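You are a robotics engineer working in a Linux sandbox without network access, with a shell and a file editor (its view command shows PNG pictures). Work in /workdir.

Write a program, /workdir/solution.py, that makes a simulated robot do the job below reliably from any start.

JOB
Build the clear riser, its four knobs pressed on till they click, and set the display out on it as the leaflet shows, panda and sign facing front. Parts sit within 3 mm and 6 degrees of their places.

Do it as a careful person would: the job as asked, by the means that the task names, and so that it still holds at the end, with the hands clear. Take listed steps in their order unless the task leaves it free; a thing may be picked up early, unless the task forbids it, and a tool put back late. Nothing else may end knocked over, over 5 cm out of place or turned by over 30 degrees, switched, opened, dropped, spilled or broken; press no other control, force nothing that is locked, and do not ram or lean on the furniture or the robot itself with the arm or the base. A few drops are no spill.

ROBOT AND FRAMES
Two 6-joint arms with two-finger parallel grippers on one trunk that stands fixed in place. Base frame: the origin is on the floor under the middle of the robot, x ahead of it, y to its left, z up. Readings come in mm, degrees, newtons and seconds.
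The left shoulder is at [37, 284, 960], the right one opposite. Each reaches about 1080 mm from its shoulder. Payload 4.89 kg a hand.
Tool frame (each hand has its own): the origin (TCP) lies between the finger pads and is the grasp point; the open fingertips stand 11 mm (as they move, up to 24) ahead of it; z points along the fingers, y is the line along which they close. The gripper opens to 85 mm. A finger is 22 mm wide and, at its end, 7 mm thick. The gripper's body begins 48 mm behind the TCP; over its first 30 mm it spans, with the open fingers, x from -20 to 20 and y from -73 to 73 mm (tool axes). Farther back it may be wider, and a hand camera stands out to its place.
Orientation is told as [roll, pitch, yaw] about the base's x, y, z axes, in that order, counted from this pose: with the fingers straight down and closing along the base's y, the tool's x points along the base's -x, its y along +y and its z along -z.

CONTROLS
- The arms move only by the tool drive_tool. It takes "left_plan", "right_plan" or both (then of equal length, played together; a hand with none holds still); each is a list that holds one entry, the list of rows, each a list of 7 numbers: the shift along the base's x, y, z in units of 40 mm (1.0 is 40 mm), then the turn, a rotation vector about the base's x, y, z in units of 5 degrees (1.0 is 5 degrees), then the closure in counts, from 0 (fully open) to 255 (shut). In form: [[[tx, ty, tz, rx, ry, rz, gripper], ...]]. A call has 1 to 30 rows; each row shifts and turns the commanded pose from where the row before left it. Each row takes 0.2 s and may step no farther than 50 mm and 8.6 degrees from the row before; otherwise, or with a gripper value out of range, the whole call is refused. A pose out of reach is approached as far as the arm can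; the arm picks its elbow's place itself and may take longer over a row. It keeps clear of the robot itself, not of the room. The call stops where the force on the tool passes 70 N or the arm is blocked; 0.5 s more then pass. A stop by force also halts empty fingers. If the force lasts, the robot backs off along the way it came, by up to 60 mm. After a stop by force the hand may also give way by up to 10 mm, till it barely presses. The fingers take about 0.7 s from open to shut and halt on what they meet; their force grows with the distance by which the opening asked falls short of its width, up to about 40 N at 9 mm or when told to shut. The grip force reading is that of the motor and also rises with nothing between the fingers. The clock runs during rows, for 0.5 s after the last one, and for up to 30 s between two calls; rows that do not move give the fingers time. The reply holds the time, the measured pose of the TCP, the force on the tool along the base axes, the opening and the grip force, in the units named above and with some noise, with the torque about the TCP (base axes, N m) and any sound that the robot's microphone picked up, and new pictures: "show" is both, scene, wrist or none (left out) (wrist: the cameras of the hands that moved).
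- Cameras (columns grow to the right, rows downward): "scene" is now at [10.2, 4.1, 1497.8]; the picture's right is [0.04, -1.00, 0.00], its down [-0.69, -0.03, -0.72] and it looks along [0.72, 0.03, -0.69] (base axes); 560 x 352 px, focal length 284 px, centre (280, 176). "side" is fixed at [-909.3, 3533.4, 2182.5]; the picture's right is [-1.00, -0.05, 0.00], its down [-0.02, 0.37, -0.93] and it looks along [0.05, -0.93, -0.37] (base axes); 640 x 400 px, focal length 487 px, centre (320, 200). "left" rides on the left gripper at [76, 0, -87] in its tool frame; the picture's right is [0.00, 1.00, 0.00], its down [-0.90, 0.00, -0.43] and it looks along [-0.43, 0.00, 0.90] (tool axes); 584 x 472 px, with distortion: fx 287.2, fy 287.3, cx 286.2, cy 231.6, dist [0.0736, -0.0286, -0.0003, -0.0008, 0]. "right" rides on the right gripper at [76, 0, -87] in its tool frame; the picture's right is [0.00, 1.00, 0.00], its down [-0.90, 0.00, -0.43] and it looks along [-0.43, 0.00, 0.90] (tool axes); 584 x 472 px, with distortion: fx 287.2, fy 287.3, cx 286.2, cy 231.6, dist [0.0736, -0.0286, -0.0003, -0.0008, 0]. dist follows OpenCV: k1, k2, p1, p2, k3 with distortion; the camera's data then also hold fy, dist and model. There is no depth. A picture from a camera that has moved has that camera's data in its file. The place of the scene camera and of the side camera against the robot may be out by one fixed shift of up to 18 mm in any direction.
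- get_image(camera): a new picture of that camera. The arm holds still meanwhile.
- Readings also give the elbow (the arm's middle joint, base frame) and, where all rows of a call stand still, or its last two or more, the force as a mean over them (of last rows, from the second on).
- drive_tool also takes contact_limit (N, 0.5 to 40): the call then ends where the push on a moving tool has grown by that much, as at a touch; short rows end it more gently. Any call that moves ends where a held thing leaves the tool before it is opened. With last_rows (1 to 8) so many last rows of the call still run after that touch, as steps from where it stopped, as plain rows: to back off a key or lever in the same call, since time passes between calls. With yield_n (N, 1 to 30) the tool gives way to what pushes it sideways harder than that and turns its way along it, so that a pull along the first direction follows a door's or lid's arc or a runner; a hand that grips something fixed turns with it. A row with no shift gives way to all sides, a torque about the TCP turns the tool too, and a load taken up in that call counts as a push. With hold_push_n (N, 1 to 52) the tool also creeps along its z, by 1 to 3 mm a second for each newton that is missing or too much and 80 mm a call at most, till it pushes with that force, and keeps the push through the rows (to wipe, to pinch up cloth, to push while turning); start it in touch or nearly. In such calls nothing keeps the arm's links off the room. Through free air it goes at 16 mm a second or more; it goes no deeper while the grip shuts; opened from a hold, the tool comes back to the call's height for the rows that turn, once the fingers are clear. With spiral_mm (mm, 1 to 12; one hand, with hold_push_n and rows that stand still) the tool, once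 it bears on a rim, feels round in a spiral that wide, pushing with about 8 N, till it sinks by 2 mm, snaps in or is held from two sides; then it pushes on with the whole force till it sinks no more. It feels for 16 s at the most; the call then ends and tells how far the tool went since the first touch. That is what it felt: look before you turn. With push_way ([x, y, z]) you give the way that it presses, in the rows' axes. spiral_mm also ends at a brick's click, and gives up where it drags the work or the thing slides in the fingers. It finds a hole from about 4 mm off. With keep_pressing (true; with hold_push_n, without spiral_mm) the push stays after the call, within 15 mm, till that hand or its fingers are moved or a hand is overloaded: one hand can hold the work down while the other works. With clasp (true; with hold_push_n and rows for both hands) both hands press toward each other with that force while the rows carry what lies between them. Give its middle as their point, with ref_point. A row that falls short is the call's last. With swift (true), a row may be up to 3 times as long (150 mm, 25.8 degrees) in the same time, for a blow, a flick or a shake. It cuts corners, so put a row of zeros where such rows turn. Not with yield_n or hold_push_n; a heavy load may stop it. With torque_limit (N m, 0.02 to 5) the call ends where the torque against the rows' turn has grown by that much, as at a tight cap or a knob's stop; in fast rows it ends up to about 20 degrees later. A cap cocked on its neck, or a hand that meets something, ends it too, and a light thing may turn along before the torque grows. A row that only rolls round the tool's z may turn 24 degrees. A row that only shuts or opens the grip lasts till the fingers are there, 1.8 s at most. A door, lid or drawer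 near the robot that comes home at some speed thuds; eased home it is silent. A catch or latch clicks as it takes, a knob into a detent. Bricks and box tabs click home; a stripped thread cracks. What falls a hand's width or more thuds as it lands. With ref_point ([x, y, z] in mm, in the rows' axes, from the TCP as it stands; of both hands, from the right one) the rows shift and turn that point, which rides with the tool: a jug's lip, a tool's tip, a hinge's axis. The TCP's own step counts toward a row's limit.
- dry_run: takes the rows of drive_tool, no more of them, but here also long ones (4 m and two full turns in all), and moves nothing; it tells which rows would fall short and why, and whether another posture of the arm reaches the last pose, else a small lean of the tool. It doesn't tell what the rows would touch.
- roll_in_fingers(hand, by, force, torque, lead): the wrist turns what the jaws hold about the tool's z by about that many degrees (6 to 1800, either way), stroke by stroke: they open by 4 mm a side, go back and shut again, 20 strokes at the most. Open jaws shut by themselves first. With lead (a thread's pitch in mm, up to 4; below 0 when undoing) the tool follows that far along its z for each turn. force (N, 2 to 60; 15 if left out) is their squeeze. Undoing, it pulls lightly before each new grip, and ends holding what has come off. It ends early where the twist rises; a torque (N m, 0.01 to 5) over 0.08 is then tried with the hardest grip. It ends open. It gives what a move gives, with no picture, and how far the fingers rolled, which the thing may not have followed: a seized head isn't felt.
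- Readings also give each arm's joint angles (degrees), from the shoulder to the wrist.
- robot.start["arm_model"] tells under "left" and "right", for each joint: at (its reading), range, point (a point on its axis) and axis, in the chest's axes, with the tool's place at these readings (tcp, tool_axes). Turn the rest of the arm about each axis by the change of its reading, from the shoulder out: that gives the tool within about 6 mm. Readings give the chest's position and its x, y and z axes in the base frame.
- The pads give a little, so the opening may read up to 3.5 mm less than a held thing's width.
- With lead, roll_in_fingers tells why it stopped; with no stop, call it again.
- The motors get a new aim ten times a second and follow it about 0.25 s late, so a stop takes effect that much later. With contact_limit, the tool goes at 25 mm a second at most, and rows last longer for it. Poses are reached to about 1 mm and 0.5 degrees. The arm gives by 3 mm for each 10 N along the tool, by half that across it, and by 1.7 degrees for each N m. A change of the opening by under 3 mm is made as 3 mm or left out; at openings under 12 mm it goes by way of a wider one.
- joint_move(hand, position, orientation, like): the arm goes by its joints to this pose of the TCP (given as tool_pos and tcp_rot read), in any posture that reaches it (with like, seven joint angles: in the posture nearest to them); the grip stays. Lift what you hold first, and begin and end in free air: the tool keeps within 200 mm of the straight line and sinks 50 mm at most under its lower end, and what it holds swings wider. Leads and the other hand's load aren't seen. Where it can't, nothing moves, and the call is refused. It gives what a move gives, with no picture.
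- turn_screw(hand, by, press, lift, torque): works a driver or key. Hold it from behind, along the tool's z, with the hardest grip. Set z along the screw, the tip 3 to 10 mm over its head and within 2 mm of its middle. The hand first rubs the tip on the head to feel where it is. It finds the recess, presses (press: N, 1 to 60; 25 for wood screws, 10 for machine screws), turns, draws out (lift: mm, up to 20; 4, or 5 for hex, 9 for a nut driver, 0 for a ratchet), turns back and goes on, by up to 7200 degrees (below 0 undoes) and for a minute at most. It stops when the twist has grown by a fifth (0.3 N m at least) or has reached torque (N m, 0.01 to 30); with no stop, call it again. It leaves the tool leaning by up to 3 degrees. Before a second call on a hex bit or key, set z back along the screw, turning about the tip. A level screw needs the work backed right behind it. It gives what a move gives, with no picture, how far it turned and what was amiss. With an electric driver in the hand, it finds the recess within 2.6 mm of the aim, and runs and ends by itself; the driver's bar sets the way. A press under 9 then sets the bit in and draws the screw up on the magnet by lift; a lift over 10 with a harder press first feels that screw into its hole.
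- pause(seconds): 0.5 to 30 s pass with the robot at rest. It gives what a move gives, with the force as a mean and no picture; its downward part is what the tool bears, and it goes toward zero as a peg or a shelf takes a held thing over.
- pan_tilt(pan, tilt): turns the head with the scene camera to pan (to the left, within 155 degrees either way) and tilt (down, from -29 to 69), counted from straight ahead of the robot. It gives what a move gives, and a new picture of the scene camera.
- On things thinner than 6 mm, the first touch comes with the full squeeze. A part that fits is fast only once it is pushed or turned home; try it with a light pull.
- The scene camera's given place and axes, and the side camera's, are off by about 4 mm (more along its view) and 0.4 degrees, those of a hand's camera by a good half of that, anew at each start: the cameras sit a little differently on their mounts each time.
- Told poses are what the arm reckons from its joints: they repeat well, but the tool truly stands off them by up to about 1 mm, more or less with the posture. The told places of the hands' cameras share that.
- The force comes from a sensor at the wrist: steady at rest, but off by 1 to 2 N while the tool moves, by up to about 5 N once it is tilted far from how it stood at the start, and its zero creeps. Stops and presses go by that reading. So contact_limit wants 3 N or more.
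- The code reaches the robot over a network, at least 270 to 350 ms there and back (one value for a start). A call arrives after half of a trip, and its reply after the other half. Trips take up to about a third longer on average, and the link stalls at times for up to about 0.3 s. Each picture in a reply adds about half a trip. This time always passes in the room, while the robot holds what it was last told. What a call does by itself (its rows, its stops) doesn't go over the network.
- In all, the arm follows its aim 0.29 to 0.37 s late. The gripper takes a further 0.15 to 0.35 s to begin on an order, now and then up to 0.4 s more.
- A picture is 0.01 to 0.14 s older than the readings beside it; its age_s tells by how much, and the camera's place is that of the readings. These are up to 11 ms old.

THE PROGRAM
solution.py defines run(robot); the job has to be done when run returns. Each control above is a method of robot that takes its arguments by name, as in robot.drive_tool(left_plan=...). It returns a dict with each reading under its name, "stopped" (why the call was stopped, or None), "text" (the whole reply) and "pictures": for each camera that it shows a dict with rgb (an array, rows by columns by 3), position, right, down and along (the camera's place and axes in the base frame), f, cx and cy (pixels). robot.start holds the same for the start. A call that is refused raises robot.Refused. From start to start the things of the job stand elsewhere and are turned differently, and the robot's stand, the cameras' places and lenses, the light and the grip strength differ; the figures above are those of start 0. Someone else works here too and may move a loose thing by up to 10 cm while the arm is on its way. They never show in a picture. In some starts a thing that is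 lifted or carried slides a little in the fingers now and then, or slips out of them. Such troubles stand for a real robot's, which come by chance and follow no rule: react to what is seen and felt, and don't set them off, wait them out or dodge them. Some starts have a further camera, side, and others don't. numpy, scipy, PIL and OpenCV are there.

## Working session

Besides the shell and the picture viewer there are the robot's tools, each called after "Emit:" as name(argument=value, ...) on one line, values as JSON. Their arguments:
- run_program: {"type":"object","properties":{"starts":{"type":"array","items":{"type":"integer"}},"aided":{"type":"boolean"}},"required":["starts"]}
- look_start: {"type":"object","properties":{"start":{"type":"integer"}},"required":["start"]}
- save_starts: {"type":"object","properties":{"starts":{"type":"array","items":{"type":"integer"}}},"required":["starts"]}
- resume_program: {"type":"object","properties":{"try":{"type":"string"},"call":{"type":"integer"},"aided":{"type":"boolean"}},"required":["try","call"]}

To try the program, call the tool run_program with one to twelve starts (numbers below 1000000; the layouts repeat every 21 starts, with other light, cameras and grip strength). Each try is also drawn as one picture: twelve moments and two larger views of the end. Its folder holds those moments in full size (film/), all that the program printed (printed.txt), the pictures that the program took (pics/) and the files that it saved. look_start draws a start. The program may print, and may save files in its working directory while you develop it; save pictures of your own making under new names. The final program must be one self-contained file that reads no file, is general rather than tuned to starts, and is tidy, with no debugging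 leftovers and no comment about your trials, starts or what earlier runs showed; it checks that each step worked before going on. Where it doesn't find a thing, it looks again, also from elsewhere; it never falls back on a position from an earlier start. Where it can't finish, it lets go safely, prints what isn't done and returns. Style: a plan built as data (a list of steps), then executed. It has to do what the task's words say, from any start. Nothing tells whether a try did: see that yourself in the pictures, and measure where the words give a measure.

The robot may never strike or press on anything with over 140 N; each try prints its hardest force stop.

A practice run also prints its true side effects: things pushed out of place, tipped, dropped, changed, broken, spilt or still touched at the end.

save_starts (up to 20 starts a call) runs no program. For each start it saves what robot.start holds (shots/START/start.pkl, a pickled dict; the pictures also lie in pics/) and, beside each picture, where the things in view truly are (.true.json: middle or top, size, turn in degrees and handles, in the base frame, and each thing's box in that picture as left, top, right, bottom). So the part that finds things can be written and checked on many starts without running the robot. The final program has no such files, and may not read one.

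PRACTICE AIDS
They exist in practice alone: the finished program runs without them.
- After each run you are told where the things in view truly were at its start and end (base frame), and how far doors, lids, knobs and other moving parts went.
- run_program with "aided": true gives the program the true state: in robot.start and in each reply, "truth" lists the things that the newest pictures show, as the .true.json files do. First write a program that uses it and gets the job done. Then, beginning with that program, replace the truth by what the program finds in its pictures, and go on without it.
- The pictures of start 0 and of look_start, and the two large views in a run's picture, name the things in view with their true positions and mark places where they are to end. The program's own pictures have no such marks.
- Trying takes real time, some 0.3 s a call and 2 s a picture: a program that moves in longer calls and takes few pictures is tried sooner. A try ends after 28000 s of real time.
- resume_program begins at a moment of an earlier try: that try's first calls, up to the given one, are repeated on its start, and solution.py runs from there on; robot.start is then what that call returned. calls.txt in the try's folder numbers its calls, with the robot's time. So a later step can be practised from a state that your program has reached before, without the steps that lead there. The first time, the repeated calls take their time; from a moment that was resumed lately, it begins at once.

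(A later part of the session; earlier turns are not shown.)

```bash
cd /workdir && ls && wc -l src/* && cat src/a_geometry.py src/b_shapes.py
```

```text
ba.py
ba2.py
base.py
build.sh
cal0.pkl
cal0b.pkl
dev.py
drop.py
dump.py
e1.py
e2.py
ed.py
ex.py
f2.py
f3.py
f4.py
fit.py
fr.py
id014.pkl
kin.py
lens010.pkl
lg.py
lg.sh
m1.py
m2.py
m3.py
meas.py
mont.py
ortho.py
pics
pr.sh
r1.py
r2.py
r3.py
r4.py
rs.py
runs
sh.py
shots
shp.py
solution.py
src
src_010
src_013
src_015
src_017
start0
t1.py
t10.py
t11.py
t12.py
t13.py
t14.py
t15.py
t16.py
t17.py
t18.py
t19.py
t2.py
t20.py
t21.py
t22.py
t23.py
t3.py
t4.py
t5.py
t6.py
t7.py
t8.py
t9.py
tumb.py
tv.py
v
worlds.pkl
x1.py
x2.py
x3.py
x4.py
x5.py
x6.py
x7.py
  116 src/a_geometry.py
  346 src/b_shapes.py
  444 src/c_vision.py
  248 src/d_space.py
   88 src/e_hands.py
  174 src/f_scene.py
  540 src/g_job.py
 1956 total
"""Build the clear riser and set the cocoa display out on it as the leaflet shows.

The hand cameras find every part and are calibrated on the deck's printed outlines. The plinth
is drawn to where both arms reach it. Each step of PLAN then looks at its part, chooses a grasp
that is free at both ends, carries the part low, seats it by touch and looks at the result.
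Lengths are in mm, angles in degrees, forces in newtons; poses are 4x4 matrices in the base frame.
"""
from contextlib import suppress
from dataclasses import dataclass, field
from functools import cache, cached_property
from itertools import compress, islice, product

import cv2
import numpy as np
from scipy.ndimage import map_coordinates
from scipy.optimize import least_squares
from scipy.spatial import ConvexHull
from scipy.spatial.transform import Rotation

TABLE = 740.0
X, Y, Z = np.eye(3)
inverse = np.linalg.inv


class Setback(Exception):
    """An attempt went wrong in a way that another look and another try may mend."""


# ------------------------------------------------------------------------------------ geometry

def length(vectors):
    return np.linalg.norm(vectors, axis=-1)


def frame(position=(0, 0, 0), rotation=np.eye(3)):
    """Poses from positions and rotation matrices; leading axes broadcast."""
    position, rotation = np.asarray(position, float), np.asarray(rotation, float)
    poses = np.zeros(np.broadcast_shapes(position.shape[:-1], rotation.shape[:-2]) + (4, 4))
    poses[..., :3, :3], poses[..., :3, 3], poses[..., 3, 3] = rotation, position, 1
    return poses


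def turned(vectors):
    """Poses that only turn, by these rotation vectors."""
    vectors = np.asarray(vectors, float)
    matrices = Rotation.from_rotvec(vectors.reshape(-1, 3), degrees=True).as_matrix()
    return frame(rotation=matrices.reshape(vectors.shape[:-1] + (3, 3)))


def about(axis, angles):
    return turned(np.multiply.outer(angles, axis))


def level(x, y, z, yaw=0):
    return frame(np.stack(np.broadcast_arrays(x, y, z), -1)) @ about(Z, yaw)


def raised(poses, height):
    return frame(np.multiply.outer(height, Z)) @ poses


def nudged(pose, change, pivot=(0, 0, 0)):
    """The pose shifted by change[:3] and turned by change[3:] about a pivot, in its own axes."""
    return pose @ frame(np.add(pivot, change[:3])) @ turned(change[3:]) @ frame(np.negative(pivot))


def apply(poses, points):
    return np.asarray(points) @ poses[..., :3, :3].swapaxes(-1, -2) + poses[..., None, :3, 3]


def place_of(poses):
    return poses[..., :3, 3]


def yaw_of(poses):
    return np.degrees(np.arctan2(poses[..., 1, 0], poses[..., 0, 0]))


def tilt_of(poses):
    return np.degrees(np.arccos(np.clip(poses[..., 2, 2], -1, 1)))


def angle_between(first, second):
    trace = (first[..., :3, :3] * second[..., :3, :3]).sum((-1, -2))
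    return np.degrees(np.arccos(np.clip((trace - 1) / 2, -1, 1)))


def wrap(angles):
    return (angles + 180) % 360 - 180


def grid(*axes):
    """All combinations of the values, one array for each axis."""
    return [a.ravel() for a in np.meshgrid(*axes, indexing="ij")]


def outline(half_x, half_y, corner):
    """The corners of a rounded rectangle."""
    arc = np.radians(np.linspace(0, 90, 7 if corner > 6 else 3))
    quarter = np.c_[half_x - corner * (1 - np.cos(arc)), half_y - corner * (1 - np.sin(arc))]
    return np.vstack([quarter, quarter[::-1] * (-1, 1), -quarter, quarter[::-1] * (1, -1)])


def spread_over(spans, spacing):
    """Where evenly spaced points fall on a chain of spans: on which span, and at what share."""
    walked = np.r_[0, np.cumsum(spans)]
    stops = np.arange(0, walked[-1], spacing)
    span = np.searchsorted(walked, stops, "right") - 1
    return span, ((stops - walked[span]) / spans[span])[:, None]


def trace(corners, spacing):
    """Evenly spaced points around a polygon."""
    sides = np.roll(corners, -1, 0) - corners
    side, share = spread_over(length(sides), spacing)
    return corners[side] + share * sides[side]

# -------------------------------------------------------------------------------------- shapes
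# A thing's origin is the middle of its underside and its front is its own -y side.

@dataclass(eq=False)
class Part:
    """A convex piece of a thing. Its role is "solid", "support" (things may stand on it),
    "print" (a flat patch), "line" (a printed outline) or "clear" (solid, but not to be seen)."""
    colour: str
    points: np.ndarray
    role: str = "solid"

    @cached_property
    def hull(self):
        return ConvexHull(self.points)

    @cached_property
    def planes(self):
        return np.unique(self.hull.equations.round(4), axis=0)

    def silhouette(self, eye):
        """The two ends of each edge that parts the facets facing the eye from the others."""
        hull = self.hull
        facing = hull.equations[:, :3] @ eye + hull.equations[:, 3] > 0
        facet, corner = np.nonzero(facing[:, None] & ~facing[hull.neighbors])
        return [self.points[hull.simplices[facet, (corner + i) % 3]] for i in (1, 2)]

    def moved(self, pose):
        return Part(self.colour, apply(pose, self.points), self.role)

    def contains(self, points):
        return (points @ self.planes[:, :3].T + self.planes[:, 3]).max(-1) < -0.05

    def crossed(self, starts, ways, first, last):
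        """Whether the lines start + t * way pass through the part, for t from first to last."""
        outside = starts @ self.planes[:, :3].T + self.planes[:, 3] + 0.6
        rate = ways @ self.planes[:, :3].T + 1e-9
        crossing = -outside / rate
        enters = np.where(rate < 0, crossing, first).max(-1).clip(min=first)
        return enters < np.where(rate > 0, crossing, last).min(-1).clip(max=last)

    def surface(self, count):
        """Points spread over the surface, and their normals."""
        if self.role == "line":
            ring = self.points[:len(self.points) // 2]
            points = trace(ring, length(ring - np.roll(ring, 1, 0)).sum() / count)
            return points, np.tile(Z, (len(points), 1))
        corners = self.points[self.hull.simplices]
        area = np.cumsum(length(np.cross(*(corners[:, 1:] - corners[:, :1]).swapaxes(0, 1))))
        facet = np.searchsorted(area, (np.arange(count) + 0.5) / count * area[-1])
        weights = np.random.default_rng(0).dirichlet((1, 1, 1), count)
        return np.einsum("nk,nkd->nd", weights, corners[facet]), self.hull.equations[facet, :3]


def slab(colour, half_x, half_y, bottom, top, at=(0, 0), corner=0.2, role="solid"):
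    ring = outline(half_x, half_y, corner) + at
    return Part(colour, np.vstack([np.c_[ring, np.full(len(ring), z)] for z in (top, bottom)]), role)


def soft_box(colour, half_x, half_y, bottom, top, radius):
    """A box with all of its edges rounded."""
    insets = [(radius * (1 - np.cos(a)), radius * (1 - np.sin(a))) for a in np.radians([0, 45, 80])]
    return Part(colour, np.vstack([
        slab(colour, half_x - side, half_y - side, bottom + end, top - end, corner=radius - side).points
        for side, end in insets]))


def lathe(colour, profile, at=(0, 0), role="solid"):
    angles = np.radians(np.arange(0, 360, 15))
    rings = [np.c_[r * np.cos(angles), r * np.sin(angles), np.full(24, z)] for r, z in profile]
    return Part(colour, np.vstack(rings) + (*at, 0), role)


def drum(colour, radius, bottom, top, at=(0, 0), role="solid"):
    return lathe(colour, [(radius, top), (radius, bottom)], at, role)


def egg(colour, centre, radii, turn=(0, 0, 0)):
    ball = lathe(colour, [(np.cos(a), np.sin(a)) for a in np.radians(np.arange(-80, 90, 20))])
    rotation = Rotation.from_euler("xyz", turn, degrees=True).as_matrix()
    return Part(colour, ball.points * radii).moved(frame(centre, rotation))


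# The ways of resting, by how far the thing has tipped over and has rolled about its own axis.
RESTS = {"upright": (0, 0), "on its head": (150, 0), "upside down": (180, 0),
         **{f"lying {roll}": (90, roll) for roll in range(0, 360, 45)}}
LYING = list(RESTS)[3:]


@cache
def tipped(rest):
    return about(Y, RESTS[rest][0]) @ about(Z, RESTS[rest][1])


@dataclass(eq=False)
class Shape:
    """What a kind of thing looks like, and the ways in which it comes to rest on level ground.
    It looks the same again after a turn by `repeat`."""
    parts: list
    repeat: int = 360
    rests: tuple = ("upright",)

    @cached_property
    def points(self):
        return np.vstack([part.points for part in self.parts])

    @cached_property
    def middle(self):
        return (self.points.min(0) + self.points.max(0)) / 2

    @cached_property
    def radius(self):
        return length(self.points - self.middle).max()

    @cache
    def resting(self, rest):
        """Its pose over the origin when it rests this way: rocked till its weight lies lowest."""
        if rest == "upright":
            return frame()
        poses = turned(np.transpose(grid(*[np.arange(-12, 13)] * 2, 0))) @ tipped(rest)
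        below = poses[:, 2, :3] @ (self.samples[0].mean(0) - self.points).T
        pose = poses[(below.max(1) + 0.03 * angle_between(poses, tipped(rest))).argmin()]
        pose = pose @ frame(-self.middle)
        return raised(pose, -apply(pose, self.points)[:, 2].min())

    @cached_property
    def solids(self):
        return [part for part in self.parts if part.role in ("solid", "support")]

    @cached_property
    def samples(self):
        """Points on the visible surface, with their normals and the bits of their colours."""
        coloured = [part for part in self.parts if part.colour]
        total = sum(part.hull.area ** 0.5 for part in coloured)
        found = []
        for part in coloured:
            points, normals = part.surface(int(260 * part.hull.area ** 0.5 / total))
            bare = np.ones(len(points), bool)
            for other in self.parts:
                if other.role not in ("clear", "line"):
                    bare &= ~other.contains(points)
            found.append((points[bare], normals[bare], np.full(bare.sum(), bits_of(part))))
        return [np.concatenate(column) for column in zip(*found)]


POST_HOLES = [(-163, 73.5), (163, 73.5), (-163, -2.5), (163, -2.5)]
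SOCKETS = {"yellow": (-125, -60), "orange": (-55, -60), "blue": (15, -60)}
SLOT = (110, -60)
MARKS = {"green tub": (-112, -3.1), "red tub": (-43, -3.1), "panda": (28.1, -3.1),
         "dish": (103.2, -3.1)}
RACK_HOLES = [(x, 0) for x in (-72, -24, 24, 72)]
PLINTH_TOP, RACK_TOP, DECK_TOP, DISH_FLOOR, SHOULDER = 20, 18, 5, 4, 98


def plinth_shape():
    flat = dict(bottom=PLINTH_TOP - 0.1, top=PLINTH_TOP + 0.1, role="print")
    parts = [slab("wood", 189.8, 94.7, 0, PLINTH_TOP, role="support"),
             slab("brass", 44.8, 8, PLINTH_TOP, PLINTH_TOP + 12, SLOT)]
    parts += [drum("", 3.9, at=at, **flat) for at in POST_HOLES]
    for colour, (x, y) in SOCKETS.items():
        parts += [drum(colour, 19.6, at=(x, y), **flat),
                  slab(colour, 22, 6.8, at=(x, y - 28.1), **flat)]
    return Shape(parts)


def deck_shape():
    line = dict(bottom=DECK_TOP - 0.5, top=DECK_TOP - 0.4, role="line")
    return Shape([slab("line", 30.3, 24.3, at=MARKS["green tub"], corner=4, **line),
                  slab("line", 30.3, 24.3, at=MARKS["red tub"], corner=4, **line),
                  drum("line", 27.4, at=MARKS["panda"], **line),
                  slab("line", 29.3, 51.3, at=MARKS["dish"], corner=4, **line),
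                  slab("", 180, 57.5, 0, DECK_TOP, role="clear"),
                  slab("", 148, 2, DECK_TOP, 30, (0, 55.5), role="clear")])


def tin_shape(colour):
    return Shape([drum(colour, 17.6, 0, 49.5), drum(colour, 18.3, 49.5, 61.5),
                  drum("label", 17.8, 19, 40, role="print")], 15, ("upright", "lying 0"))


def tub_shape(colour):
    return Shape([soft_box(colour, 27.4, 21.3, 0, 84, 3.4), soft_box(colour, 29, 23, 76.6, 88, 3.9),
                  slab("label", 20.1, 21.5, 15.6, 60.8, role="print")],
                 180, ("upright", "lying 0", "lying 90"))


def dish_shape():
    walls = [slab("", 1.5, 48, 0, 20, (x, 0), role="clear") for x in (-26.3, 26.3)]
    walls += [slab("", 25, 1.5, 0, 20, (0, y), role="clear") for y in (-49.3, 49.3)]
    return Shape([slab("rim", 26.5, 49.4, 19.7, 19.8, corner=11, role="line"), *walls,
                  slab("paper glare", 20, 43, 0, DISH_FLOOR - 1, corner=8, role="floor")],
                 180, ("upright", "upside down", "lying 0"))


def panda_shape():
    parts = [drum("lawn", 26.3, 0, 5.5), egg("paper glare", (0, 2.9, 26.4), (20.3, 18, 21.7)),
             egg("paper glare", (0, -0.2, 58.9), (18.7, 16.4, 16.4))]
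    for side in (-1, 1):
        parts += [egg("black", (side * 13.1, 0.6, 73.2), (5.6, 2.7, 5.8)),
                  egg("black", (side * 6.3, -13, 59.5), (4.5, 3, 5)),
                  egg("black", (side * 15.1, -6.2, 36.8), (5.8, 12.6, 6), (21.5, 0, -19.5 * side)),
                  egg("black", (side * 12.4, -14.7, 15.5), (8.2, 10.6, 6.9))]
    return Shape(parts, rests=("upright", *LYING))


def leaflet_shape():
    parts = [slab("paper label", 211, 1.5, 1, 70, role="print"), slab("", 212, 1, 0, 304)]
    return Shape([part.moved(about(X, -29.5)) for part in parts])


SHAPES = {
    "plinth": plinth_shape(),
    "deck": deck_shape(),
    "leaflet": leaflet_shape(),
    "rack": Shape([slab("wood", 95, 25, 0, RACK_TOP, role="support")], repeat=180),
    "holder": Shape([slab("wood", 45, 22, 0, 6), slab("wood", 45, 8, 6, 18)], repeat=180),
    "post": Shape([drum("gleam", 3.6, 0, 13), drum("gleam", 7.5, 13, SHOULDER),
                   drum("gleam", 7.5, SHOULDER - 0.1, SHOULDER + 0.1, role="print"),
                   lathe("gleam", [(3.8, SHOULDER), (3.8, 112), (2.6, 113.3)])], 15, ("lying 0",)),
    "sign": Shape([slab("purple", 40, 2, 0, 60)], rests=("lying 270", "lying 90")),
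    "knob": Shape([lathe("brass", [(10, 0), (9.9, 13.5), (9, 16.3), (5.5, 18)]),
                   drum("black", 4, -0.1, 0.1, role="print")],
                  15, ("upright", "lying 0", "upside down")),
    "dish": dish_shape(),
    "panda": panda_shape(),
    "truffle": Shape([lathe("foil", [(10.6, 0), (10.8, 7), (10.6, 11), (9.3, 14.5), (6.3, 17.3),
                                     (2.5, 19.5)]), drum("foil", 10.6, -0.1, 0.1, role="print")],
                     15, ("upright", "lying 0", "on its head")),
    **{f"{colour} tin": tin_shape(colour) for colour in SOCKETS},
    **{f"{colour} tub": tub_shape(colour) for colour in ("green", "red")},
}
PORTABLE = set(SHAPES) - {"plinth", "deck", "leaflet", "rack", "holder"}
SIGN_IN_HOLDER = frame((0, 0, 6))
SHAPES["sign in holder"] = Shape(
    [SHAPES["sign"].parts[0].moved(SIGN_IN_HOLDER), *SHAPES["holder"].parts], repeat=180)


class Thing:
    """Something on the table. It moves along with the thing that it is `on`, and its `rim` tells
    how deep it sits in a hole of that thing, or over a peg."""

    def __init__(self, kind, pose, on=None, rim=0, lost=False):
        self.kind, self.on, self.rim, self.lost = kind, on, rim, lost
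        self.pose, self.misses = pose, 0
        self.measured = False       # whether its yaw is known better than one picture tells it
        self.seats = []             # where it was last bound for, and where it was taken from

    @property
    def pose(self):
        return self.on.pose @ self.local if self.on else self.local

    @pose.setter
    def pose(self, pose):
        self.local = inverse(self.on.pose) @ pose if self.on else pose

    @property
    def seat(self):
        return Seat(self.on, self.local, self.rim)

    def lose(self):
        self.lost, self.seats = True, [self.seat]

    def attach(self, base):
        pose, self.on = self.pose, base
        self.pose = pose

    @property
    def shape(self):
        return SHAPES[self.kind]

    @property
    def centre(self):
        return apply(self.pose, [self.shape.middle])[0]

    @property
    def rest(self):
        up = self.pose[2]
        return max(RESTS, key=lambda rest: tipped(rest)[2] @ up)

    @property
    def lies(self):
        return 0 < RESTS[self.rest][0] < 180

    @property
    def shows_yaw(self):
        return self.shape.repeat > 15 or self.lies

    @property
    def loose(self):
        return self.kind in PORTABLE and self.on is None

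    def rides_on(self, other):
        return self is other or (self.on is not None and self.on.rides_on(other))


@dataclass
class Seat:
    """A place for a thing, in the frame of the thing under it or, without one, on the table."""
    base: Thing
    place: np.ndarray
    rim: float = 0

    @property
    def pose(self):
        return self.base.pose @ self.place if self.base else self.place

    def holds(self, thing):
        """Whether the thing sits here, well within what the job allows."""
        miss, repeat = inverse(self.pose) @ thing.pose, thing.shape.repeat
        turn = abs((yaw_of(miss) + repeat / 2) % repeat - repeat / 2) * thing.shows_yaw
        near = length(place_of(miss)) < (3 if thing.kind == "deck" else 2)
        return thing.on is self.base and near and max(turn, tilt_of(miss)) < 4

    def receive(self, thing):
        thing.on, thing.local, thing.rim, thing.measured = self.base, self.place, self.rim, False


# --------------------------------------------------------------------------------- the gripper

OPEN = 85.3


def fingertip(opening):
    """How far the fingertips stand ahead of the TCP; they swing forward as they close."""
    return np.sqrt(57.5 ** 2 - (opening / 2 - 5.5) ** 2) - 33


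def finger_parts(opening):
    """Pad, back and knuckle of both fingers in the tool frame, from rows of
    (half width, inner y, outer y, z)."""
    y, tip = opening / 2, fingertip(opening)
    pad = [(11, y, y + 7.3, tip), (11, y, y + 7.3, tip - 37.5)]
    back = [(8, y + 7, y + 10.5, tip - 8.5), (8, y + 7, y + 12.5, tip - 11.5),
            (11, y + 7, y + 14, tip - 37.5)]
    knuckle = [(13.5, y + 3, y + 14, tip - 37.5), (19.5, y + 2, y + 31, tip - 49),
               (19.5, 8, 62 + y / 4, -75)]
    return [Part("", np.array([(sx * half, sy * edge, z) for half, *edges, z in rows
                               for edge in edges for sx in (-1, 1)]))
            for rows in (pad, back, knuckle) for sy in (-1, 1)]


PALM = slab("", 22, 30, -80, -54)
WRIST = [drum("", 42, -150, -80), slab("", 30, 26, -125, -72, (72, 0)),
         slab("", 12, 26, -120, -68, (-48, 0))]
FOREARM = drum("", 62, -300, -150)
```

```bash
cd /workdir && cat src/d_space.py src/e_hands.py
```

```text
# ------------------------------------------------------------------------ reach and free space

DOWN = frame(rotation=np.diag([-1.0, 1, -1]))


def tool_pose(position, angles):
    return frame(position, Rotation.from_euler("xyz", angles, degrees=True).as_matrix()) @ DOWN


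def posture(side, tools):
    """For poses of the left (1) or right (-1) tool: the reach that the arm has to spare,
    the roll of its last joint, and the level direction in which it points."""
    mirror = np.array([1, side, 1])
    x, z = tools[..., :3, 0] * mirror, tools[..., :3, 2] * mirror
    wrist = place_of(tools) * mirror - 242 * z - (60, 420, 960)
    pan = np.arctan2(wrist[..., 1], wrist[..., 0]) + np.arcsin(134 / length(wrist[..., :2]))
    ahead = np.stack([np.cos(pan), np.sin(pan), 0 * pan], -1)
    link = np.cross(z, np.cross(Z, ahead))
    link /= length(link)[..., None]
    spare = 817 - np.sqrt(length(wrist - 100 * link) ** 2 - 134 ** 2)
    roll = np.degrees(np.arctan2(-(x * np.cross(link, z)).sum(-1), -(x * link).sum(-1)))
    return spare, roll, ahead * mirror


def within_reach(side, tools):
    """The poses, drawn toward the shoulder where the arm would not get there."""
    for _ in range(2):
        spare, _, ahead = posture(side, tools)
        tools = frame(ahead * np.minimum(spare - 4, 0)[..., None]) @ tools
    return tools


def blend(side, start, goal):
    """Closely spaced tool poses from start to goal that turn the way the wrist can."""
    ends = []
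    for pose in (start, goal):
        angles = Rotation.from_matrix((pose @ DOWN)[:3, :3]).as_euler("xyz", degrees=True)
        ahead = posture(side, pose)[2]
        pan = np.degrees(np.arctan2(ahead[1], ahead[0]))
        ends.append(np.r_[place_of(pose), angles[:2], pan + wrap(angles[2] - pan)])
    change = ends[1] - ends[0]
    rows = int(np.ceil(max(length(change[:3]) / 24, length(change[3:]) / 7, 1)))
    values = np.linspace(*ends, 4 * rows + 1)
    return tool_pose(values[:, :3], values[:, 3:])


def skin(parts, spacing, margin=0):
    """Points all over the parts; a fourth column holds the margin to be kept around each."""
    dense = np.vstack([part.points for part in parts] + [part.surface(3000)[0] for part in parts])
    points = dense[np.unique((dense / spacing).round(), axis=0, return_index=True)[1]]
    return np.c_[points, np.full(len(points), margin)]


@cache
def gripper_skin(opening):
    fingers = finger_parts(opening)
    return np.vstack([skin(fingers[:4], 6), skin(fingers[4:] + [PALM], 13, 2),
                      skin(WRIST, 22, 6), skin([FOREARM], 45, 12)])


@cache
def thing_skin(shape):
    return skin(shape.parts, np.clip(shape.radius / 5, 6, 16))


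class Relief:
    """The height of the things over each millimetre of the table, widened by even margins."""
    CORNER, SIZE = np.array([450, -800]), np.array([850, 1700])

    def __init__(self, things):
        heights = np.full(self.SIZE, TABLE, np.float32)
        for part in [part.moved(thing.pose) for thing in things for part in thing.shape.parts
                     if part.role not in ("print", "line")]:
            corners = self.cells(part.points)
            low, high = corners.min(0), corners.max(0) + 1
            inside = np.zeros(high - low, np.uint8)
            cv2.fillConvexPoly(inside, cv2.convexHull(corners - low)[..., ::-1].copy(), 1)
            cells = np.argwhere(inside) + low
            roofs = part.planes[part.planes[:, 2] > 0.1]
            top = (-((cells + self.CORNER) @ roofs[:, :2].T + roofs[:, 3]) / roofs[:, 2]).min(-1)
            top = top.clip(max=part.points[:, 2].max())
            heights[tuple(cells.T)] = np.maximum(heights[tuple(cells.T)], top)
        widened = [heights]
        for _ in range(14):
            crossed = cv2.dilate(widened[-1], cv2.getStructuringElement(cv2.MORPH_CROSS, (3, 3)))
            widened.append(cv2.dilate(crossed, square(3)))
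        self.heights = np.stack(widened)

    def cells(self, points):
        return np.clip(points[..., :2] - self.CORNER + 0.5, 0, self.SIZE - 1).astype(np.int32)

    def overlap(self, poses, body, margin):
        """How far a body in each of these poses would have to rise to clear everything."""
        world = apply(poses.astype(np.float32), body[:, :3].astype(np.float32))
        cells, widths = self.cells(world), (body[:, 3].astype(int) + margin) // 2
        return (self.heights[widths, cells[..., 0], cells[..., 1]] - world[..., 2]).max(-1)

    def crowding(self, poses, body):
        """A cost for the poses that grows as the room around the body shrinks."""
        cost, free = np.full(len(poses), np.inf), np.arange(len(poses))
        for margin, price in ((0, 9), (2, 2), (4, 0.7), (6, 0.25), (10, 0)):
            free = free[self.overlap(poses[free], body, margin) < -0.4]
            cost[free] = price
        return cost

    def route(self, side, start, goal, body, gap):
        """Poses that lead straight up from start and then, `gap` above all things, over goal."""
        poses = blend(side, start, goal)
        poses[:, 2, 3] = min(start[2, 3], goal[2, 3])
        for _ in range(2):
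            rise = self.overlap(poses, body, 14) + gap
            rise[-1] = max(rise[-1], goal[2, 3] - poses[-1, 2, 3])
            rise[0] = max(rise[0], start[2, 3] - poses[0, 2, 3])
            apart = abs(np.subtract.outer(*[np.arange(len(poses))] * 2))
            heights = (poses[:, 2, 3] + rise.clip(min=0) - 8 * (apart - 4).clip(min=0)).max(1)
            poses[:, 2, 3] = heights
            poses = within_reach(side, poses)
        return [poses[0], *poses[::4]]


# -------------------------------------------------------------------------------------- grasps

@dataclass(frozen=True)
class Handle:
    """Two opposite faces of a thing that the fingers can pinch."""
    width: float
    depths: tuple           # heights for the fingers' lowest corner, the best first
    azimuths: tuple = (0,)  # at 0 the fingers close along the thing's y
    at: tuple = (0, 0)
    shifts: tuple = (0,)    # along the faces
    squeeze: float = 12     # by how much the opening asked falls short of the width
    gap: float = 7          # by how much the fingers open to let go
    lean: float = 55        # the most that the tool may lean along the faces
    turns: int = 15         # the thing is put down turned by a multiple of this
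    hover: float = 0        # how far over its seat the thing is let go, where the fingers lack room
    cost: float = 0
    rest: str = "upright"   # how the thing rests in the frame that all this is given in


HANDLES = {
    "plinth": [Handle(36.5, (8.5,), (90, 270), (-20, -60), lean=15),
               Handle(36.5, (8.5,), (90, 270), (-90, -60), lean=15, cost=1),
               Handle(15, (21.5,), (0, 180), SLOT, (0, -25, 25), cost=8)],
    "deck": [Handle(4, (DECK_TOP + 1.2,), (0, 180), (0, 55.5), lean=25)],
    "post": [Handle(15, (46, 58, 70))],
    "sign": [Handle(4, (18, 30), (0, 180))],
    "knob": [Handle(19.8, (2, 4), squeeze=3)],
    "dish": [Handle(55.6, (1.5, 5), (90,), shifts=(0, -15, 15), squeeze=4),
             Handle(3, (DISH_FLOOR + 2,), (90, 270), (26, 0), (0, -15, 15), gap=5, lean=15, cost=6)],
    "panda": [Handle(38, (24, 34), (0, 180), (0, 1.5)), Handle(41, (24, 34), (90, 270), cost=1)],
    "truffle": [Handle(21.4, (3,), (90,), squeeze=2.5, turns=180, hover=5),
                Handle(21.4, (7.5,), (90,), squeeze=2.5, turns=180, hover=0.5, cost=6),
                Handle(21.4, (3,), squeeze=2.5, hover=5, cost=8)],
    **{f"{colour} tin": [Handle(36.4, (17, 26, 36))] for colour in SOCKETS},
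    **{f"{colour} tub": [Handle(46, (40, 48, 60), (0,), shifts=(0, -16, 16), squeeze=6),
                         Handle(57.6, (40, 48, 60), (90,), shifts=(0, -11, 11), squeeze=6)]
       for colour in ("green", "red")},
}
KNOB_TOP = Handle(0, (18,))


@cache
def handles(kind, rest):
    """The usual handles of an upright thing; else those across its middle, as it lies."""
    if rest == "upright":
        return HANDLES[kind]
    body = apply(SHAPES[kind].resting(rest), skin(SHAPES[kind].parts, 0.3)[:, :3])
    height = body[:, 2].max()
    depths = (0.5 if height < 10 else 1.2, *[depth for depth in (8, 20) if depth < height / 2 - 4])
    found = []
    for azimuths, (along, across) in {(0, 180): body.T[:2], (90, 270): body.T[1::-1]}.items():
        width, slack = np.ptp(across[abs(along) < 11]), max(np.ptp(along) / 2 - 40, 2)
        if width < OPEN - 4:
            found.append(Handle(width, depths, azimuths, shifts=(0, -slack, slack), rest=rest,
                                squeeze=HANDLES[kind][0].squeeze + 1))
    return found


@cache
def grasps(shape, handle):
    """Tool poses in the thing's frame, one row for each turn after which the thing looks the
    same again, and a cost for each column."""
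    leans = np.arange(-handle.lean, handle.lean + 1, 5)
    azimuth, depth, shift, lean, centred = grid(handle.azimuths, handle.depths, handle.shifts,
                                                leans, (0, 1))
    corner = -11 * np.clip(lean / 35, -1, 1) * (1 - centred)
    height = depth + (11 - abs(corner)) * abs(np.sin(np.radians(lean)))
    poses = (inverse(shape.resting(handle.rest)) @ level(*handle.at, height, azimuth)
             @ level(shift, 0, 0) @ about(Y, lean) @ DOWN
             @ level(-corner, 0, -fingertip(handle.width)))
    rank = (depth[:, None] == handle.depths).argmax(1)
    cost = handle.cost + 1.5 * rank + 2 * (shift != 0) + 3 * centred
    keep = (centred == 0) | (abs(lean) >= 35)
    knuckles = apply(poses, skin(finger_parts(handle.width + 1)[4:] + [PALM], 5)[:, :3])
    for solid in shape.solids:
        keep[keep] = ~solid.contains(knuckles[keep]).any(-1)
    return about(Z, np.arange(0, 360, shape.repeat))[:, None] @ poses[keep], cost[keep]


def effort(side, tools, relief, opening):
    """A cost for working at each of the tool poses, infinite where the arm cannot."""
    spare, roll, _ = posture(side, raised(tools, 20))
    lean = tilt_of(tools @ DOWN)
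    cost = (lean / 22) ** 2 + (roll / 125) ** 4 + ((25 - spare).clip(min=0) / 10) ** 2
    cost += 1.5 * (-tools[..., 2, 0]).clip(min=0) + 30 * tools[..., 2, 1] ** 2
    possible = (spare > 3) & (abs(roll) < 163) & (lean < 58) & (abs(tools[..., 2, 1]) < 0.3)
    cost[possible] += relief.crowding(tools[possible], gripper_skin(round(opening)))
    return np.where(possible, cost, np.inf), roll


@dataclass
class Move:
    """A way to take a thing and to bring it to a goal."""
    cost: float
    side: int
    handle: Handle
    opening: float
    grasp: np.ndarray       # the tool's pose in the thing's frame
    spin: np.ndarray        # which of the goal's equal turns the thing ends in


def choose_move(thing, goal, before, after, choices):
    """The cheapest move, given the relief when it is taken and when it is let go; or None.
    For a thing that the fingers keep missing, the choice is varied."""
    moves = []
    for side, handle in product((1, -1), choices):
        poses, cost = grasps(thing.shape, handle)
        cost = cost + np.random.default_rng(thing.misses).random(len(cost)) * (thing.misses > 1) * 4
        leave, last_roll = effort(side, raised(goal, handle.hover) @ poses, after,
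                                  min(handle.width + handle.gap, OPEN))
        leave[np.arange(0, 360, thing.shape.repeat) % handle.turns > 0] = np.inf
        if np.isinf(leave).all():
            continue
        useful = np.isfinite(leave).any(0)
        poses, cost, leave, last_roll = (a[..., useful, :, :] if a.ndim > 2 else a[..., useful]
                                         for a in (poses, cost, leave, last_roll))
        for gap, price in ((15, 0), (handle.gap, 3)):
            opening = min(handle.width + gap, OPEN)
            take, first_roll = effort(side, thing.pose @ poses, before, opening)
            total = take[:, None] + leave + abs(first_roll[:, None] - last_roll) / 150 + cost
            first, last, column = np.unravel_index(total.argmin(), total.shape)
            moves.append(Move(total.min() + price, side, handle, opening, poses[first, column],
                              poses[last, column] @ inverse(poses[first, column])))
            if total.min() < 6:
                break
    return min((move for move in moves if np.isfinite(move.cost)), key=lambda move: move.cost,
               default=None)

# --------------------------------------------------------------------------------------- hands

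class Hand:
    """One arm with its gripper and its camera."""

    def __init__(self, robot, name, side):
        self.robot, self.name, self.side = robot, name, side
        self.lens, self.asked, self.clicked = Lens(), OPEN, False
        self.held, self.grasp, self.handle, self.tries = None, None, None, 0
        self.note(robot.start)

    def note(self, reply):
        self.tool = tool_pose(reply[f"{self.name}_tool_pos"], reply[f"{self.name}_tcp_rot"])
        self.opening = reply[f"{self.name}_grip_width"]
        self.force = np.array(reply[f"{self.name}_contact_force"])
        self.clicked |= "snap" in reply["text"] or "click" in reply["text"]
        if self.held:
            self.held.pose = self.tool @ inverse(self.grasp)

    def play(self, rows, **options):
        """Play rows of six numbers; returns why the robot stopped short, or None."""
        counts = int(np.clip(round((OPEN - self.asked) / 0.335), 0, 255))
        for first in range(0, len(rows), 30):
            plan = [[[*map(float, row), counts] for row in rows[first:first + 30]]]
            reply = self.robot.drive_tool(**{f"{self.name}_plan": plan}, **options)
            self.note(reply)
            empty = self.opening < self.asked + 1.3 or "left the tool" in (reply["stopped"] or "")
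            if self.held and empty:
                thing, self.held = self.held, None
                thing.lost = True
                raise Setback(f"the {thing.kind} slipped out of the fingers")
            if reply["stopped"]:
                return reply["stopped"]
        return None

    def rows(self, poses, strides):
        """The rows that lead through the poses, each leg in strides of at most so many mm."""
        rows, last = [], self.tool
        for pose, stride in zip(poses, np.broadcast_to(strides, len(poses))):
            shift = place_of(pose) - place_of(last)
            turn = Rotation.from_matrix(pose[:3, :3] @ last[:3, :3].T).as_rotvec(degrees=True)
            count = int(np.ceil(max(length(shift) / stride, length(turn) / min(8, stride), 1)))
            rows += [np.r_[shift / 40, turn / 5] / count] * count
            last = pose
        return rows

    def go(self, poses, stride=30):
        """Move through free air."""
        stopped = self.play(self.rows(poses, stride) + [np.zeros(6)])
        if stopped or length(place_of(self.tool) - place_of(poses[-1])) > 12:
            raise Setback(f"the {self.name} arm did not get through ({stopped or 'it fell short'})")

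    def lower(self, goal, gently=0, limit=4):
        """Go down to the goal, the last `gently` mm slowly, or till the tool meets something.
        Returns how far above the goal it then stands."""
        height = self.tool[2, 3] - goal[2, 3]
        self.go([within_reach(self.side, raised(goal, height))])
        beyond = 2 if self.held and not self.handle.hover else 0
        legs = [raised(goal, min(height, gently)), raised(goal, -beyond)]
        self.play(self.rows(legs, (5, 1.5)), contact_limit=limit)
        return self.tool[2, 3] - goal[2, 3]

    def rise(self, height):
        self.go([raised(self.tool, height)])

    def press(self, force, seconds=1.0, **options):
        """Push straight down with this force, then ease off. Returns the force that was reached."""
        self.play([np.zeros(6)] * round(seconds / 0.2), hold_push_n=force, push_way=[0, 0, -1],
                  **options)
        reached = self.force[2]
        for _ in range(3):
            if self.force[2] > 5:
                self.rise(0.25 * (self.force[2] - 2))
        return reached

    def move_fingers(self, opening):
        self.asked = float(np.clip(opening, 0, OPEN))
        self.play([np.zeros(6)] * 4)

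    def look(self):
        picture = self.robot.get_image(camera=self.name)["pictures"][self.name]
        return View(picture, self.lens, self.tool, self.opening)


def vantage(point, distance, angles):
    """The tool pose at these angles from which the hand's camera looks at the point."""
    return tool_pose(point, angles) @ frame(np.array([0.43, 0, -0.9]) * distance - (76, 0, -87))
```

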